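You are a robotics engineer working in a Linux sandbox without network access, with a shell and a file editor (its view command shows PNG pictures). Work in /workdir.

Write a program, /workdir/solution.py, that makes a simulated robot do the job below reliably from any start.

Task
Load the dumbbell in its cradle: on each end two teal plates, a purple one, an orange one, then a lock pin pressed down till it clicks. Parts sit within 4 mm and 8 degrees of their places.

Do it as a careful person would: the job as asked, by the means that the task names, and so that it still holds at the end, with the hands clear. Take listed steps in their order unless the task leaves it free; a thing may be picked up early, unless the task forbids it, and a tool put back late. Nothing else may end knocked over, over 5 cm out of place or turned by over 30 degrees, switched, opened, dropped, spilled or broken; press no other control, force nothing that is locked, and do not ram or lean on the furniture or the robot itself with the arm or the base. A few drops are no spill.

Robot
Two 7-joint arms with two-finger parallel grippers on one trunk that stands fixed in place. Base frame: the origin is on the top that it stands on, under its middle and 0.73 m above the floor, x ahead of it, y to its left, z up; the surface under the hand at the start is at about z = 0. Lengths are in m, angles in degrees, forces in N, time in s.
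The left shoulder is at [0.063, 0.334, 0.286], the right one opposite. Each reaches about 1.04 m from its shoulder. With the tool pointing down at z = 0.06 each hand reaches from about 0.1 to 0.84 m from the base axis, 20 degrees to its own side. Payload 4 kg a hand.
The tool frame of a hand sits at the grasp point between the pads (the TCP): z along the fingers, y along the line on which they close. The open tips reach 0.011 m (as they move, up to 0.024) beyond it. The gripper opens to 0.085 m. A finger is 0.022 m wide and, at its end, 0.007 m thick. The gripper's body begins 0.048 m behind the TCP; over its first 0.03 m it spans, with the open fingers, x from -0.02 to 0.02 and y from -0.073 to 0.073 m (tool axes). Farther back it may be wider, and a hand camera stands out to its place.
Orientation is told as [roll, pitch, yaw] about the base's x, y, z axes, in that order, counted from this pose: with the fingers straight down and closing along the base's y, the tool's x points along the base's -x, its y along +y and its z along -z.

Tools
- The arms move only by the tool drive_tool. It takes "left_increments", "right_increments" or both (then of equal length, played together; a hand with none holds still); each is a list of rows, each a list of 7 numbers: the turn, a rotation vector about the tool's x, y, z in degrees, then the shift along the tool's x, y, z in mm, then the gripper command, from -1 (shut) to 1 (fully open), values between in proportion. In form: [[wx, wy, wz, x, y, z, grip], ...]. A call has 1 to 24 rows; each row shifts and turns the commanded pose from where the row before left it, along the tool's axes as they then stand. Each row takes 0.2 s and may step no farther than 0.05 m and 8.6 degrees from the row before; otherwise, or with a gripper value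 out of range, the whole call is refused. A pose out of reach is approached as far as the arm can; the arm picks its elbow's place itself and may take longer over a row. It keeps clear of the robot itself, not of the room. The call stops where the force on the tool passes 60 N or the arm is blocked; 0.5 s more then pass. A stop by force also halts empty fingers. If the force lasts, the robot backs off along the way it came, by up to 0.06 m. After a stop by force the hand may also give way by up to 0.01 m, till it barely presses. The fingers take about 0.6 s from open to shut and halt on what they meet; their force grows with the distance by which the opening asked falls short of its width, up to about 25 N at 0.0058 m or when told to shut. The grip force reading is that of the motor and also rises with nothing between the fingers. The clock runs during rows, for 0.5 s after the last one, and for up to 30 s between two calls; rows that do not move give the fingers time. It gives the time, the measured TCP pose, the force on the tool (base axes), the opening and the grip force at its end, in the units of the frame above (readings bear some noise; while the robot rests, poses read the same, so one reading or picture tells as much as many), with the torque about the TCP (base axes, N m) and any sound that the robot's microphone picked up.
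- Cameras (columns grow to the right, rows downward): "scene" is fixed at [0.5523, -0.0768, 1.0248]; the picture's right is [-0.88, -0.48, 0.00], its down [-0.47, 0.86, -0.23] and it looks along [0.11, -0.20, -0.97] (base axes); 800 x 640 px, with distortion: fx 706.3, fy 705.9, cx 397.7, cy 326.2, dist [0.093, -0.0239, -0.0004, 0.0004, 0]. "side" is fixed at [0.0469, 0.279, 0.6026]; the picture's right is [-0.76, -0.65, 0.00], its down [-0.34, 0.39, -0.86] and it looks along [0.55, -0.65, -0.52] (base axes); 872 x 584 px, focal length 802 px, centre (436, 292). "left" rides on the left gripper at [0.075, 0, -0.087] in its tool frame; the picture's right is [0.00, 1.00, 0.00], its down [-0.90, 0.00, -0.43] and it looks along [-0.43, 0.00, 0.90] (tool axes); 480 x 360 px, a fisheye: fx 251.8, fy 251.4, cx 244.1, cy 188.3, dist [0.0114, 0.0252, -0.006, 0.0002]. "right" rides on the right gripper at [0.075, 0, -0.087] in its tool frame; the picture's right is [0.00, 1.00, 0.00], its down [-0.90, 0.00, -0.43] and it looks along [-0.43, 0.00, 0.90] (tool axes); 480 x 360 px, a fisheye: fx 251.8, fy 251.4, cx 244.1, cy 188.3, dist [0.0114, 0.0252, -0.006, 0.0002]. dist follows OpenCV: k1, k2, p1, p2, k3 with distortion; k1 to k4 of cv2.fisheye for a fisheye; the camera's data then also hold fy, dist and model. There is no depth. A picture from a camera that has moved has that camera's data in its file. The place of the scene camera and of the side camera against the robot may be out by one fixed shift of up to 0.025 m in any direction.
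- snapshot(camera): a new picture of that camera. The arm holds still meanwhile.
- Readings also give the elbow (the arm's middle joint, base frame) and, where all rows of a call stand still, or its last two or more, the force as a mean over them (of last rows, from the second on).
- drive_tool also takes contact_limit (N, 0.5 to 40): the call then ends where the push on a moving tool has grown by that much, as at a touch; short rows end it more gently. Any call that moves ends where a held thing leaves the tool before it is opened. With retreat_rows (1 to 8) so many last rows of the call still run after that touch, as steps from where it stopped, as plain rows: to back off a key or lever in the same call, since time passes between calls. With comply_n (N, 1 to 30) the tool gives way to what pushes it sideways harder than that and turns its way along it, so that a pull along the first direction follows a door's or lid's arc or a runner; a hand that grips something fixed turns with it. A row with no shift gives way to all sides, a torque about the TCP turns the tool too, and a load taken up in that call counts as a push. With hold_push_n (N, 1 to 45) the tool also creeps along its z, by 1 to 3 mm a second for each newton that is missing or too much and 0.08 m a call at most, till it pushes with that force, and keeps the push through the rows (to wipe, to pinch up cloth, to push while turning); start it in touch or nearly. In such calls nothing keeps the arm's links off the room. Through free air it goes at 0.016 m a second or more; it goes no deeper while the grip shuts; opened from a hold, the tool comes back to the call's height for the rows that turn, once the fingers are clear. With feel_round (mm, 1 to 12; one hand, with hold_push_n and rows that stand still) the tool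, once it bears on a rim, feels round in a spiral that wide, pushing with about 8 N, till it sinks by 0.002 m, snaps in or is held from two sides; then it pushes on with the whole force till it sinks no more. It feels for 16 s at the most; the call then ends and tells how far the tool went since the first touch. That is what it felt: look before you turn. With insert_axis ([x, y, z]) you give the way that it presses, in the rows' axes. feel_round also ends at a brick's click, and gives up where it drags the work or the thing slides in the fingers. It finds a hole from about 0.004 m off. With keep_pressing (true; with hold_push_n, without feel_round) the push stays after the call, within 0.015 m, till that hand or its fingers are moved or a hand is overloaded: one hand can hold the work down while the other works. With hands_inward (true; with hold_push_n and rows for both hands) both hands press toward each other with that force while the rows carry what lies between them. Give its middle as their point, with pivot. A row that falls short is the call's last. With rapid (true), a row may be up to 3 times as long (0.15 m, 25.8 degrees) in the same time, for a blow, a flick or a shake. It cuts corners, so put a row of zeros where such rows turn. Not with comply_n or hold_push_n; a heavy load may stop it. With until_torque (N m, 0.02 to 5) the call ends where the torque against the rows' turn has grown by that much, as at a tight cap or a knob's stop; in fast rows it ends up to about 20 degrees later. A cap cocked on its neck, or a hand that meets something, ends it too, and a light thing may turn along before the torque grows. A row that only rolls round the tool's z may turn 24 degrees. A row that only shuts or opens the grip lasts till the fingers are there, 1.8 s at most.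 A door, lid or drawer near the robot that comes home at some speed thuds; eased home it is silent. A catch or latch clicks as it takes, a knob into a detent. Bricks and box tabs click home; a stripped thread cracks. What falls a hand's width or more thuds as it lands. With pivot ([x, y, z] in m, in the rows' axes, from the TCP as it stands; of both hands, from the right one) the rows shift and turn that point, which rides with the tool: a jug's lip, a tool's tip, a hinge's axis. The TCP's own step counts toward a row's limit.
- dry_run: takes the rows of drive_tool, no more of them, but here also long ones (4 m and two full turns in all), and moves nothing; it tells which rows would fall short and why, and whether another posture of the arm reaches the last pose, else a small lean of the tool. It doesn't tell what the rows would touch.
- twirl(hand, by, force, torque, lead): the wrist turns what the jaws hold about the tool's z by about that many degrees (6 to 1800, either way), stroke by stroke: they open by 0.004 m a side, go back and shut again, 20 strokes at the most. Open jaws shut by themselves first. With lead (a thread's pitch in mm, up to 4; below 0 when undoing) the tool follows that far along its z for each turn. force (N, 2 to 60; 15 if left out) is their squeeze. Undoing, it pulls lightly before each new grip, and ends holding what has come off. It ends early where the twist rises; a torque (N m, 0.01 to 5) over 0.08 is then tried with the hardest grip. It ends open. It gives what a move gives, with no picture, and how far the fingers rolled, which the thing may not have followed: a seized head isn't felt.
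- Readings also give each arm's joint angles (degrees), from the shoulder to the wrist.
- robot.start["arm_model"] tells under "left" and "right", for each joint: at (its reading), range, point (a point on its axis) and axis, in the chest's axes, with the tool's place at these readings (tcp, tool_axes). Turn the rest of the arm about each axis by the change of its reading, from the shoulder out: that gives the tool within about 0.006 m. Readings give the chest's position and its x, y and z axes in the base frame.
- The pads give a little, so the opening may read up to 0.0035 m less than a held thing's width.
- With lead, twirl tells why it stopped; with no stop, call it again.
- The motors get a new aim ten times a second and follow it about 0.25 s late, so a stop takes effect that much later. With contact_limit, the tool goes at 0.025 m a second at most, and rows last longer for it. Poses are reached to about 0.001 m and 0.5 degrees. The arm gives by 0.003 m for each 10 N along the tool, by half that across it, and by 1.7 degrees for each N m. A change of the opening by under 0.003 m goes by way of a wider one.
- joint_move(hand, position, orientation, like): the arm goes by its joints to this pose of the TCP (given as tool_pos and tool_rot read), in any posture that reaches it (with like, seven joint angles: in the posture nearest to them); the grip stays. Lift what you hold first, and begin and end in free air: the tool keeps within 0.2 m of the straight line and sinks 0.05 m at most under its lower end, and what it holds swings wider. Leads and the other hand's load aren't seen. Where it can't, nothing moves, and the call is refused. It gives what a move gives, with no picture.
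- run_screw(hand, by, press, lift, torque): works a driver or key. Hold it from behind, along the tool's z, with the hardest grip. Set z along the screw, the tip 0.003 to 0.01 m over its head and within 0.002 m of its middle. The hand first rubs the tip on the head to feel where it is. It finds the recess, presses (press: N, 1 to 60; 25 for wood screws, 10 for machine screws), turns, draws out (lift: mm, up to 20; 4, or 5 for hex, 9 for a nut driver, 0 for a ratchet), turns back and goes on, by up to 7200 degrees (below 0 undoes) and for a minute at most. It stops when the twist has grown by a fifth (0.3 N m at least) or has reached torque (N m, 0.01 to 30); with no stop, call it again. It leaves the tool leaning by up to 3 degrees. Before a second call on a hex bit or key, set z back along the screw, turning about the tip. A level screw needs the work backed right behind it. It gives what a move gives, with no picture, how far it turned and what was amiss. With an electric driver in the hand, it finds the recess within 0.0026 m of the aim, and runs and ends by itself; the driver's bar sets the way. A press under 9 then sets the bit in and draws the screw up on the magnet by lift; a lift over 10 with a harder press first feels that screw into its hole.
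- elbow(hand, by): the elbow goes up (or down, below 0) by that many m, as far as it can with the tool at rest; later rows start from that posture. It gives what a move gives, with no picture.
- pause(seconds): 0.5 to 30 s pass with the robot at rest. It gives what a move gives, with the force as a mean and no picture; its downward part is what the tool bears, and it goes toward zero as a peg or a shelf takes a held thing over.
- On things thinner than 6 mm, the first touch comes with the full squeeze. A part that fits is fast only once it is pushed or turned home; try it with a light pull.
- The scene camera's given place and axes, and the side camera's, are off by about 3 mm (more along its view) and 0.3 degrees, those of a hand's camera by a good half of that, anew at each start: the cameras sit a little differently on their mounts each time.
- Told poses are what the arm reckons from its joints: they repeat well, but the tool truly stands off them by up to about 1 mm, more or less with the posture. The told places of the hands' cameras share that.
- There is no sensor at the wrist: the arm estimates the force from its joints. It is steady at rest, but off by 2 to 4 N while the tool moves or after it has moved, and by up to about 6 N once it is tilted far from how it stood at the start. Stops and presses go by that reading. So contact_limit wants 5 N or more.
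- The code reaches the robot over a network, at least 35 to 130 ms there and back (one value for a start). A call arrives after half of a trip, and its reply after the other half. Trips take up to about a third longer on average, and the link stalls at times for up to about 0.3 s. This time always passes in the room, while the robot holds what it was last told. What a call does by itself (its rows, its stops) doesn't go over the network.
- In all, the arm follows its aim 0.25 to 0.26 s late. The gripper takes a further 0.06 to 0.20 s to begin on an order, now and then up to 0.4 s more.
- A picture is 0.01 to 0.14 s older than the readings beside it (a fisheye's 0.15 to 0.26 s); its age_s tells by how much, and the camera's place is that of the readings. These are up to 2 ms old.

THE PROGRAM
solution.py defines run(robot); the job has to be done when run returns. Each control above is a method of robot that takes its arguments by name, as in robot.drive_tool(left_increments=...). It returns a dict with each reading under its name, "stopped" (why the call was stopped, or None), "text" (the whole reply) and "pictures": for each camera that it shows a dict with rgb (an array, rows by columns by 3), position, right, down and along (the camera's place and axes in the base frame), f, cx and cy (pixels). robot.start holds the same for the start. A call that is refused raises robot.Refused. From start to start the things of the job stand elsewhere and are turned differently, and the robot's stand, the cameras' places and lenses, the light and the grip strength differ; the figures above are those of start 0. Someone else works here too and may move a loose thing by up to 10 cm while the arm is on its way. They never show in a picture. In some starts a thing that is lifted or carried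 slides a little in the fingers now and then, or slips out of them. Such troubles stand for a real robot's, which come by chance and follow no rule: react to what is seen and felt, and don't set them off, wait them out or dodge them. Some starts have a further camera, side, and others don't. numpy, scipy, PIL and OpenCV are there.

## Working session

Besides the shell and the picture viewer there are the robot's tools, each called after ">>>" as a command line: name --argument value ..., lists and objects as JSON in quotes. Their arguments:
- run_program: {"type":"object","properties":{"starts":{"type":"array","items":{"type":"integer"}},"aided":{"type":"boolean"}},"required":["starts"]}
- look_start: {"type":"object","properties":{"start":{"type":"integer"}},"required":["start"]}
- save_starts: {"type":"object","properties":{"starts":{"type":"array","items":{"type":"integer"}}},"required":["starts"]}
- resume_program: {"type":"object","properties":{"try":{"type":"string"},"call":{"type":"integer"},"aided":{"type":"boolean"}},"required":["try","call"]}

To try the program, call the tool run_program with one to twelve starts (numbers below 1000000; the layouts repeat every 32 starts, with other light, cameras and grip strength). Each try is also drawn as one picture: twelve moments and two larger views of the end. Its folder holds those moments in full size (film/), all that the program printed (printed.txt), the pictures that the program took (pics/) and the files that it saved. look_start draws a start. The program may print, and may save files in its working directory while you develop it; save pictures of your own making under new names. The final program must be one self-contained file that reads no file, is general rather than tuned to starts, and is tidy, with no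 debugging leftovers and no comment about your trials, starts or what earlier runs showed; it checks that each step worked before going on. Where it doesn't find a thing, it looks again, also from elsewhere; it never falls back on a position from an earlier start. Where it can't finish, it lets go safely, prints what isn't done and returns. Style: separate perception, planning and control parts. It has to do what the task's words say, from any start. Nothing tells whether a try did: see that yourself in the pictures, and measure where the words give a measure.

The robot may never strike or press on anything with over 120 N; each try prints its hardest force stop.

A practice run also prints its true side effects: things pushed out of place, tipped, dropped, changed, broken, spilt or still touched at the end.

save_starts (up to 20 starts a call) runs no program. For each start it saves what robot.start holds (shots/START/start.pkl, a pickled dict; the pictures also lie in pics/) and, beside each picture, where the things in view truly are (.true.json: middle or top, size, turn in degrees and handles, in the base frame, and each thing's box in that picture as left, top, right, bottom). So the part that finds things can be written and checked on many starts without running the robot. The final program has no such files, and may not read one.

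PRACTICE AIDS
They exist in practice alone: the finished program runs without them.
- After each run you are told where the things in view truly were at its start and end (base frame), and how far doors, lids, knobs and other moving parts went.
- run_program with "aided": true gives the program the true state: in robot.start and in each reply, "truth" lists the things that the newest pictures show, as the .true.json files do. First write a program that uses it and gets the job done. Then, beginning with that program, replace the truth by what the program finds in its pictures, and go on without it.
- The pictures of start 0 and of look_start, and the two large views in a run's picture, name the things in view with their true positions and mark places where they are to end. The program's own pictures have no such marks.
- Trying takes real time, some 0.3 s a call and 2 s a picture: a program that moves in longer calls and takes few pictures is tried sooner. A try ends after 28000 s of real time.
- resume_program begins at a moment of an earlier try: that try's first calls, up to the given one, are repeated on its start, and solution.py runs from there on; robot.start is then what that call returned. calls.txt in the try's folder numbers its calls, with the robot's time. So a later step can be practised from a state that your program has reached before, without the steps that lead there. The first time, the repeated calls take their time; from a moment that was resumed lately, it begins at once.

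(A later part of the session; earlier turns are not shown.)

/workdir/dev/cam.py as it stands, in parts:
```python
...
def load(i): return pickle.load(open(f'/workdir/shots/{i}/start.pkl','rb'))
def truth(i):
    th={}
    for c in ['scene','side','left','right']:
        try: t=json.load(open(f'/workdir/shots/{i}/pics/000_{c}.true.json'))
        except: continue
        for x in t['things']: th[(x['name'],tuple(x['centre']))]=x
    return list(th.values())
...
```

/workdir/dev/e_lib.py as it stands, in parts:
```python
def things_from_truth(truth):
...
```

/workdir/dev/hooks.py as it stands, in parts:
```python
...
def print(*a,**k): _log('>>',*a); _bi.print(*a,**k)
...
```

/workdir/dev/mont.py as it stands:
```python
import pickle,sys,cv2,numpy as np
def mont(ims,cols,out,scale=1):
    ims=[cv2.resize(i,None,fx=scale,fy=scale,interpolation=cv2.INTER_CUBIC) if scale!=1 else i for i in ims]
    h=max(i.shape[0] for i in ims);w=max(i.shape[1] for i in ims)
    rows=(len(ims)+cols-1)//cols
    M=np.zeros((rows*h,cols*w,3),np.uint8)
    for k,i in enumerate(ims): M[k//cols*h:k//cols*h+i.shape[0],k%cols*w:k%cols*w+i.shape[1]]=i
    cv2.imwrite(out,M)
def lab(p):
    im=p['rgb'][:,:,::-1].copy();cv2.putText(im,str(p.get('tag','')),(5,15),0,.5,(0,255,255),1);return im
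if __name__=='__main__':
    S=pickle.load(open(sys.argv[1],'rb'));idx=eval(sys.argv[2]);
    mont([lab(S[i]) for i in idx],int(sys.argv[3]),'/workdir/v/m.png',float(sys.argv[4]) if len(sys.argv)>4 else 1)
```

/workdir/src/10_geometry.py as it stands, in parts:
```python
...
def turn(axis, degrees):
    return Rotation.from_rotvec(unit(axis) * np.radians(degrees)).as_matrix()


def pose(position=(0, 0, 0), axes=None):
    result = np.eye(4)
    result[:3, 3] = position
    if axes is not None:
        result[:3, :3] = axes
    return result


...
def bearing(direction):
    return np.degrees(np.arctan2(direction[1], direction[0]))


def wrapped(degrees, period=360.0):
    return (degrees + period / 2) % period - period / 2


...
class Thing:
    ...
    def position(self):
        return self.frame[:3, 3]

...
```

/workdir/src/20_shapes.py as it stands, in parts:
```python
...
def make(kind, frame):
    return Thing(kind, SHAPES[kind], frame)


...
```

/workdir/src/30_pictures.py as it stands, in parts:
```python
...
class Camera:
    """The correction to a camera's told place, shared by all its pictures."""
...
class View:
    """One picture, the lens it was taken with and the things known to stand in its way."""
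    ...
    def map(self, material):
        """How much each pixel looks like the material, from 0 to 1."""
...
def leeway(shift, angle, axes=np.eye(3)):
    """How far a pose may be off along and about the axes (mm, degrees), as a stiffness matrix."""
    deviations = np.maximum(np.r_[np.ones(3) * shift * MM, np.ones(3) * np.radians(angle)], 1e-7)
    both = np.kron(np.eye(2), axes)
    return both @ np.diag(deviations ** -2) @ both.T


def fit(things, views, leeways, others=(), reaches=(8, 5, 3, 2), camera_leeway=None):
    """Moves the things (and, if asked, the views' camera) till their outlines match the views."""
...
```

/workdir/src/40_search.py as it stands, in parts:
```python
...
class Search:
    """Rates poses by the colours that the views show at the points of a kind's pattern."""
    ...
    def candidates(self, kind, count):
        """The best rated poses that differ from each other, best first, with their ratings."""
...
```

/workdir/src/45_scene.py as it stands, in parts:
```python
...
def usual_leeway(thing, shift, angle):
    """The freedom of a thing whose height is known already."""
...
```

```bash
cd /workdir; export OMP_NUM_THREADS=1 OPENBLAS_NUM_THREADS=1; cat > dev/mk_truth.py <<'E'
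exec(open('/workdir/dev/lib.py').read()); exec(open('/workdir/dev/e_lib.py').read())
def one(s):
    st=load(s);T=truth(s);D=things_from_truth(T)
    v=View(st['pictures']['scene'],Camera())
    c=Search([v],(.33,-.7),(.8,.0)).candidates('cradle',3)[0][0]
    known=[t for k in ('teal','purple','orange','rack') for t in D[k]]
    fit(known,[v],[leeway(0,0)]*len(known),[],(8,8,5,3,2),leeway(15,.3))
    c=Search([v],(.33,-.7),(.8,.0)).candidates('cradle',3)[0][0]
    cr=make('cradle',c);fit([cr],[v],[usual_leeway(cr,5,3)]);
    cr.frame=pose(cr.position*[1,1,0],turn(Z,wrapped(bearing(cr.axis),180)))
    tilt=[t['tilt'] for t in T if t['name']=='dumbbell bar']
    things=[cr]+[t for v_ in D.values() for t in v_]
    far=max(D['teal'],key=lambda t:t.position[0]);near=min(D['orange'],key=lambda t:t.position[0])
    r=D['rack']
    print(s,{k:len(x) for k,x in D.items() if len(x)!=KIT[k][0]},[k for k in KIT if k not in D and k!='cradle'],'cradle',(cr.position[:2]*1e3).round(),round(bearing(cr.axis),1),'far',(far.position[:2]*1e3).round(),round(wrapped(bearing(far.axis),180)),'near',(near.position[:2]*1e3).round(),'gap',round((r[-1].position[0]-r[0].position[0])*1e3-220),'bar',tilt,flush=True)
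    return [(t.kind,t.frame) for t in things],tilt
from multiprocessing import Pool
with Pool(2) as P: R=P.map(one,range(32),1)
pickle.dump(R,open('/workdir/v/truth_scenes.pkl','wb'))
E
python3 dev/mk_truth.py | sort -n
```

```text
0 {'rack': 1} [] cradle [ 540. -415.] -0.0 far [ 825. -216.] -4 near [ 272. -227.] gap -220 bar [0]
1 {} [] cradle [ 540. -465.] -0.0 far [ 801. -260.] 3 near [ 216. -265.] gap 186 bar [0]
2 {'rack': 1} [] cradle [ 540. -466.] -0.0 far [ 807. -263.] -4 near [ 277. -258.] gap -220 bar [1]
4 {} [] cradle [ 541. -415.] 0.0 far [ 825. -308.] -11 near [ 252. -247.] gap 175 bar [11]
5 {'rack': 1} [] cradle [ 539. -415.] 0.2 far [ 792. -218.] -3 near [ 238. -272.] gap -220 bar [1]
6 {} [] cradle [ 540. -515.] -0.0 far [ 794. -308.] 3 near [ 250. -325.] gap 144 bar [0]
7 {} [] cradle [ 540. -415.] 0.0 far [ 830. -225.] 0 near [ 227. -307.] gap 204 bar [0]
8 {} [] cradle [ 640. -415.] -0.1 far [ 853. -227.] -3 near [ 393. -193.] gap 60 bar [0]
9 {'rack': 1} [] cradle [ 540. -465.] -0.0 far [ 785. -276.] -1 near [ 243. -248.] gap -220 bar [0]
10 {} [] cradle [ 541. -414.] -0.1 far [ 830. -238.] 0 near [ 286. -207.] gap 144 bar [0]
11 {'rack': 1} [] cradle [ 590. -465.] -0.1 far [ 848. -262.] -5 near [ 284. -244.] gap -220 bar [0]
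12 {} [] cradle [ 540. -416.] 0.0 far [ 845. -214.] -1 near [ 227. -219.] gap 218 bar [0]
13 {'rack': 1} [] cradle [ 540. -415.] -0.0 far [ 836. -192.] -1 near [ 257. -235.] gap -220 bar [1]
14 {'rack': 1} [] cradle [ 541. -415.] -0.2 far [ 812. -234.] -7 near [ 226. -213.] gap -220 bar [163]
15 {'rack': 1} [] cradle [ 540. -415.] -0.1 far [ 814. -193.] 5 near [ 345. -191.] gap -220 bar [79]
16 {} [] cradle [ 541. -415.] -0.0 far [ 830. -225.] 0 near [ 245. -252.] gap 189 bar [45]
17 {'rack': 1} [] cradle [ 541. -430.] -0.0 far [ 835. -199.] 18 near [ 257. -229.] gap -220 bar [5]
18 {} [] cradle [ 541. -418.] 0.0 far [ 817. -232.] -2 near [ 236. -289.] gap 184 bar [4]
19 {} [] cradle [ 540. -415.] -0.1 far [ 799. -217.] -6 near [ 289. -212.] gap 111 bar [0]
20 {'rack': 1} [] cradle [ 540. -515.] -0.1 far [ 805. -309.] 2 near [ 237. -300.] gap -220 bar [0]
21 {'rack': 1} [] cradle [ 540. -465.] 0.0 far [ 817. -268.] -3 near [ 270. -269.] gap -220 bar [0]
22 {'rack': 1} [] cradle [ 540. -416.] -0.1 far [ 809. -221.] -1 near [ 255. -225.] gap -220 bar [0]
23 {'rack': 1} [] cradle [ 540. -465.] -0.0 far [ 814. -280.] -7 near [ 259. -288.] gap -220 bar [0]
24 {'rack': 1} [] cradle [ 539. -415.] -0.0 far [ 823. -189.] 4 near [ 221. -227.] gap -220 bar [0]
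25 {'rack': 1} [] cradle [ 540. -415.] -0.1 far [ 843. -199.] 0 near [ 253. -233.] gap -220 bar [0]
26 {} [] cradle [ 540. -414.] -0.0 far [ 742. -222.] -8 near [ 230. -196.] gap 115 bar [0]
27 {} [] cradle [ 539. -516.] -0.1 far [ 759. -287.] 3 near [ 241. -325.] gap 118 bar [0]
28 {'rack': 1} [] cradle [ 589. -466.] -0.0 far [ 866. -302.] -2 near [ 277. -341.] gap -220 bar [0]
29 {} [] cradle [ 539. -415.] -0.1 far [ 801. -226.] -6 near [ 226. -212.] gap 176 bar [0]
30 {'rack': 1} [] cradle [ 540. -416.] -0.0 far [ 839. -237.] -5 near [ 244. -217.] gap -220 bar [0]
31 {'rack': 1} [] cradle [ 640. -515.] -0.0 far [ 834. -287.] 1 near [ 336. -331.] gap -220 bar [0]multiprocessing.pool.RemoteTraceback: 
"""
Traceback (most recent call last):
  File "/workdir/dev/mk_truth.py", line 6, in one
    known=[t for k in ('teal','purple','orange','rack') for t in D[k]]
                                                                 ~^^^
KeyError: 'rack'
"""

The above exception was the direct cause of the following exception:

Traceback (most recent call last):
  File "/workdir/dev/mk_truth.py", line 18, in <module>
    with Pool(2) as P: R=P.map(one,range(32),1)
                         ~~~~~^^^^^^^^^^^^^^^^^
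KeyError: 'rack'
```

```bash
cd /workdir; export OMP_NUM_THREADS=1 OPENBLAS_NUM_THREADS=1; python3 - <<'E'
s=open('dev/mk_truth.py').read()
s=s.replace("    v=View(","    D['rack']=[make('rack',pose(p.position*[1,1,0],turn(Z,wrapped(bearing(p.axis),180)+180*i))) for i,p in enumerate(D['purple'])]\n    v=View(",1)
s=s.replace("    print(s,","    if s in(3,): print(s,")
open('dev/mk_truth.py','w').write(s)
E
python3 dev/mk_truth.py; python3 - <<'E'
exec(open('/workdir/dev/lib.py').read())
R=pickle.load(open('/workdir/v/truth_scenes.pkl','rb'))
for s,(T,tilt) in enumerate(R):
    r=[f for k,f in T if k=='rack'];far=max(f[0,3] for k,f in T if k=='teal')
    b=[x for x in truth(s) if x['name']=='dumbbell bar'][0]
    print(s,len(T),'gap',round((r[1][0,3]-r[0][0,3])*1e3-220),'far',round(far*1e3),'bar',b['centre'],b['yaw'],b['tilt'],'pins',[(x['centre'],x['tilt']) for x in truth(s) if x['name']=='lock pin' and x['tilt']>3])
E
```

```text
3 {} ['rest'] cradle [ 540. -415.] 0.0 far [ 829. -234.] 8 near [ 230. -262.] gap 199 bar [79]
0 15 gap 153 far 825 bar [0.557, -0.305, 0.032] 178.0 0 pins [([0.47, -0.407, 0.021], 91), ([0.621, -0.384, 0.021], 91)]
1 15 gap 186 far 801 bar [0.482, -0.365, 0.032] 177.0 0 pins []
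2 15 gap 131 far 807 bar [0.548, -0.402, 0.031] 80.0 1 pins []
3 14 gap 199 far 829 bar [0.547, -0.33, 0.02] -176.0 79 pins []
4 15 gap 175 far 825 bar [0.531, -0.326, 0.031] 85.0 11 pins []
5 15 gap 154 far 792 bar [0.715, -0.368, 0.021] -166.0 1 pins []
6 15 gap 144 far 794 bar [0.533, -0.398, 0.032] 179.0 0 pins [([0.718, -0.487, 0.009], 91)]
7 15 gap 204 far 830 bar [0.721, -0.365, 0.02] -32.0 0 pins []
8 15 gap 60 far 853 bar [0.64, -0.305, 0.032] 180.0 0 pins []
9 15 gap 142 far 785 bar [0.504, -0.373, 0.032] -173.0 0 pins [([0.416, -0.276, 0.019], 91)]
10 15 gap 144 far 830 bar [0.538, -0.314, 0.032] 178.0 0 pins [([0.439, -0.378, 0.021], 91)]
11 15 gap 165 far 848 bar [0.574, -0.353, 0.032] 177.0 0 pins []
12 15 gap 218 far 845 bar [0.578, -0.33, 0.032] 180.0 0 pins [([0.509, -0.235, 0.009], 91)]
13 15 gap 182 far 836 bar [0.542, -0.353, 0.031] -82.0 1 pins []
14 15 gap 187 far 812 bar [0.419, -0.344, 0.02] -150.0 163 pins []
15 15 gap 70 far 814 bar [0.571, -0.336, 0.02] -174.0 79 pins [([0.515, -0.222, 0.019], 91)]
16 15 gap 189 far 830 bar [0.622, -0.333, 0.02] -178.0 45 pins [([0.469, -0.217, 0.009], 91)]
17 15 gap 184 far 835 bar [0.545, -0.269, 0.025] -95.0 5 pins [([0.621, -0.391, 0.021], 91)]
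18 15 gap 184 far 817 bar [0.531, -0.395, 0.029] -83.0 4 pins []
19 15 gap 111 far 799 bar [0.572, -0.301, 0.032] 179.0 0 pins [([0.629, -0.386, 0.021], 91)]
20 15 gap 168 far 805 bar [0.504, -0.386, 0.032] -180.0 0 pins [([0.453, -0.478, 0.021], 91)]
21 15 gap 147 far 817 bar [0.513, -0.371, 0.032] -179.0 0 pins []
22 15 gap 155 far 809 bar [0.581, -0.309, 0.032] 177.0 0 pins []
23 15 gap 155 far 814 bar [0.546, -0.372, 0.032] 174.0 0 pins [([0.432, -0.294, 0.019], 91)]
24 15 gap 202 far 823 bar [0.521, -0.3, 0.032] -177.0 0 pins []
25 15 gap 191 far 843 bar [0.553, -0.309, 0.032] -179.0 0 pins [([0.443, -0.373, 0.021], 91)]
26 15 gap 115 far 742 bar [0.533, -0.318, 0.032] 177.0 0 pins []
27 15 gap 118 far 759 bar [0.508, -0.423, 0.032] 178.0 0 pins []
28 15 gap 190 far 866 bar [0.613, -0.415, 0.032] 179.0 0 pins []
29 15 gap 176 far 801 bar [0.54, -0.305, 0.032] 180.0 0 pins []
30 15 gap 196 far 839 bar [0.514, -0.317, 0.032] -176.0 0 pins [([0.613, -0.406, 0.021], 91)]
31 15 gap 98 far 834 bar [0.64, -0.405, 0.032] 180.0 0 pins [([0.748, -0.45, 0.009], 91)]
```

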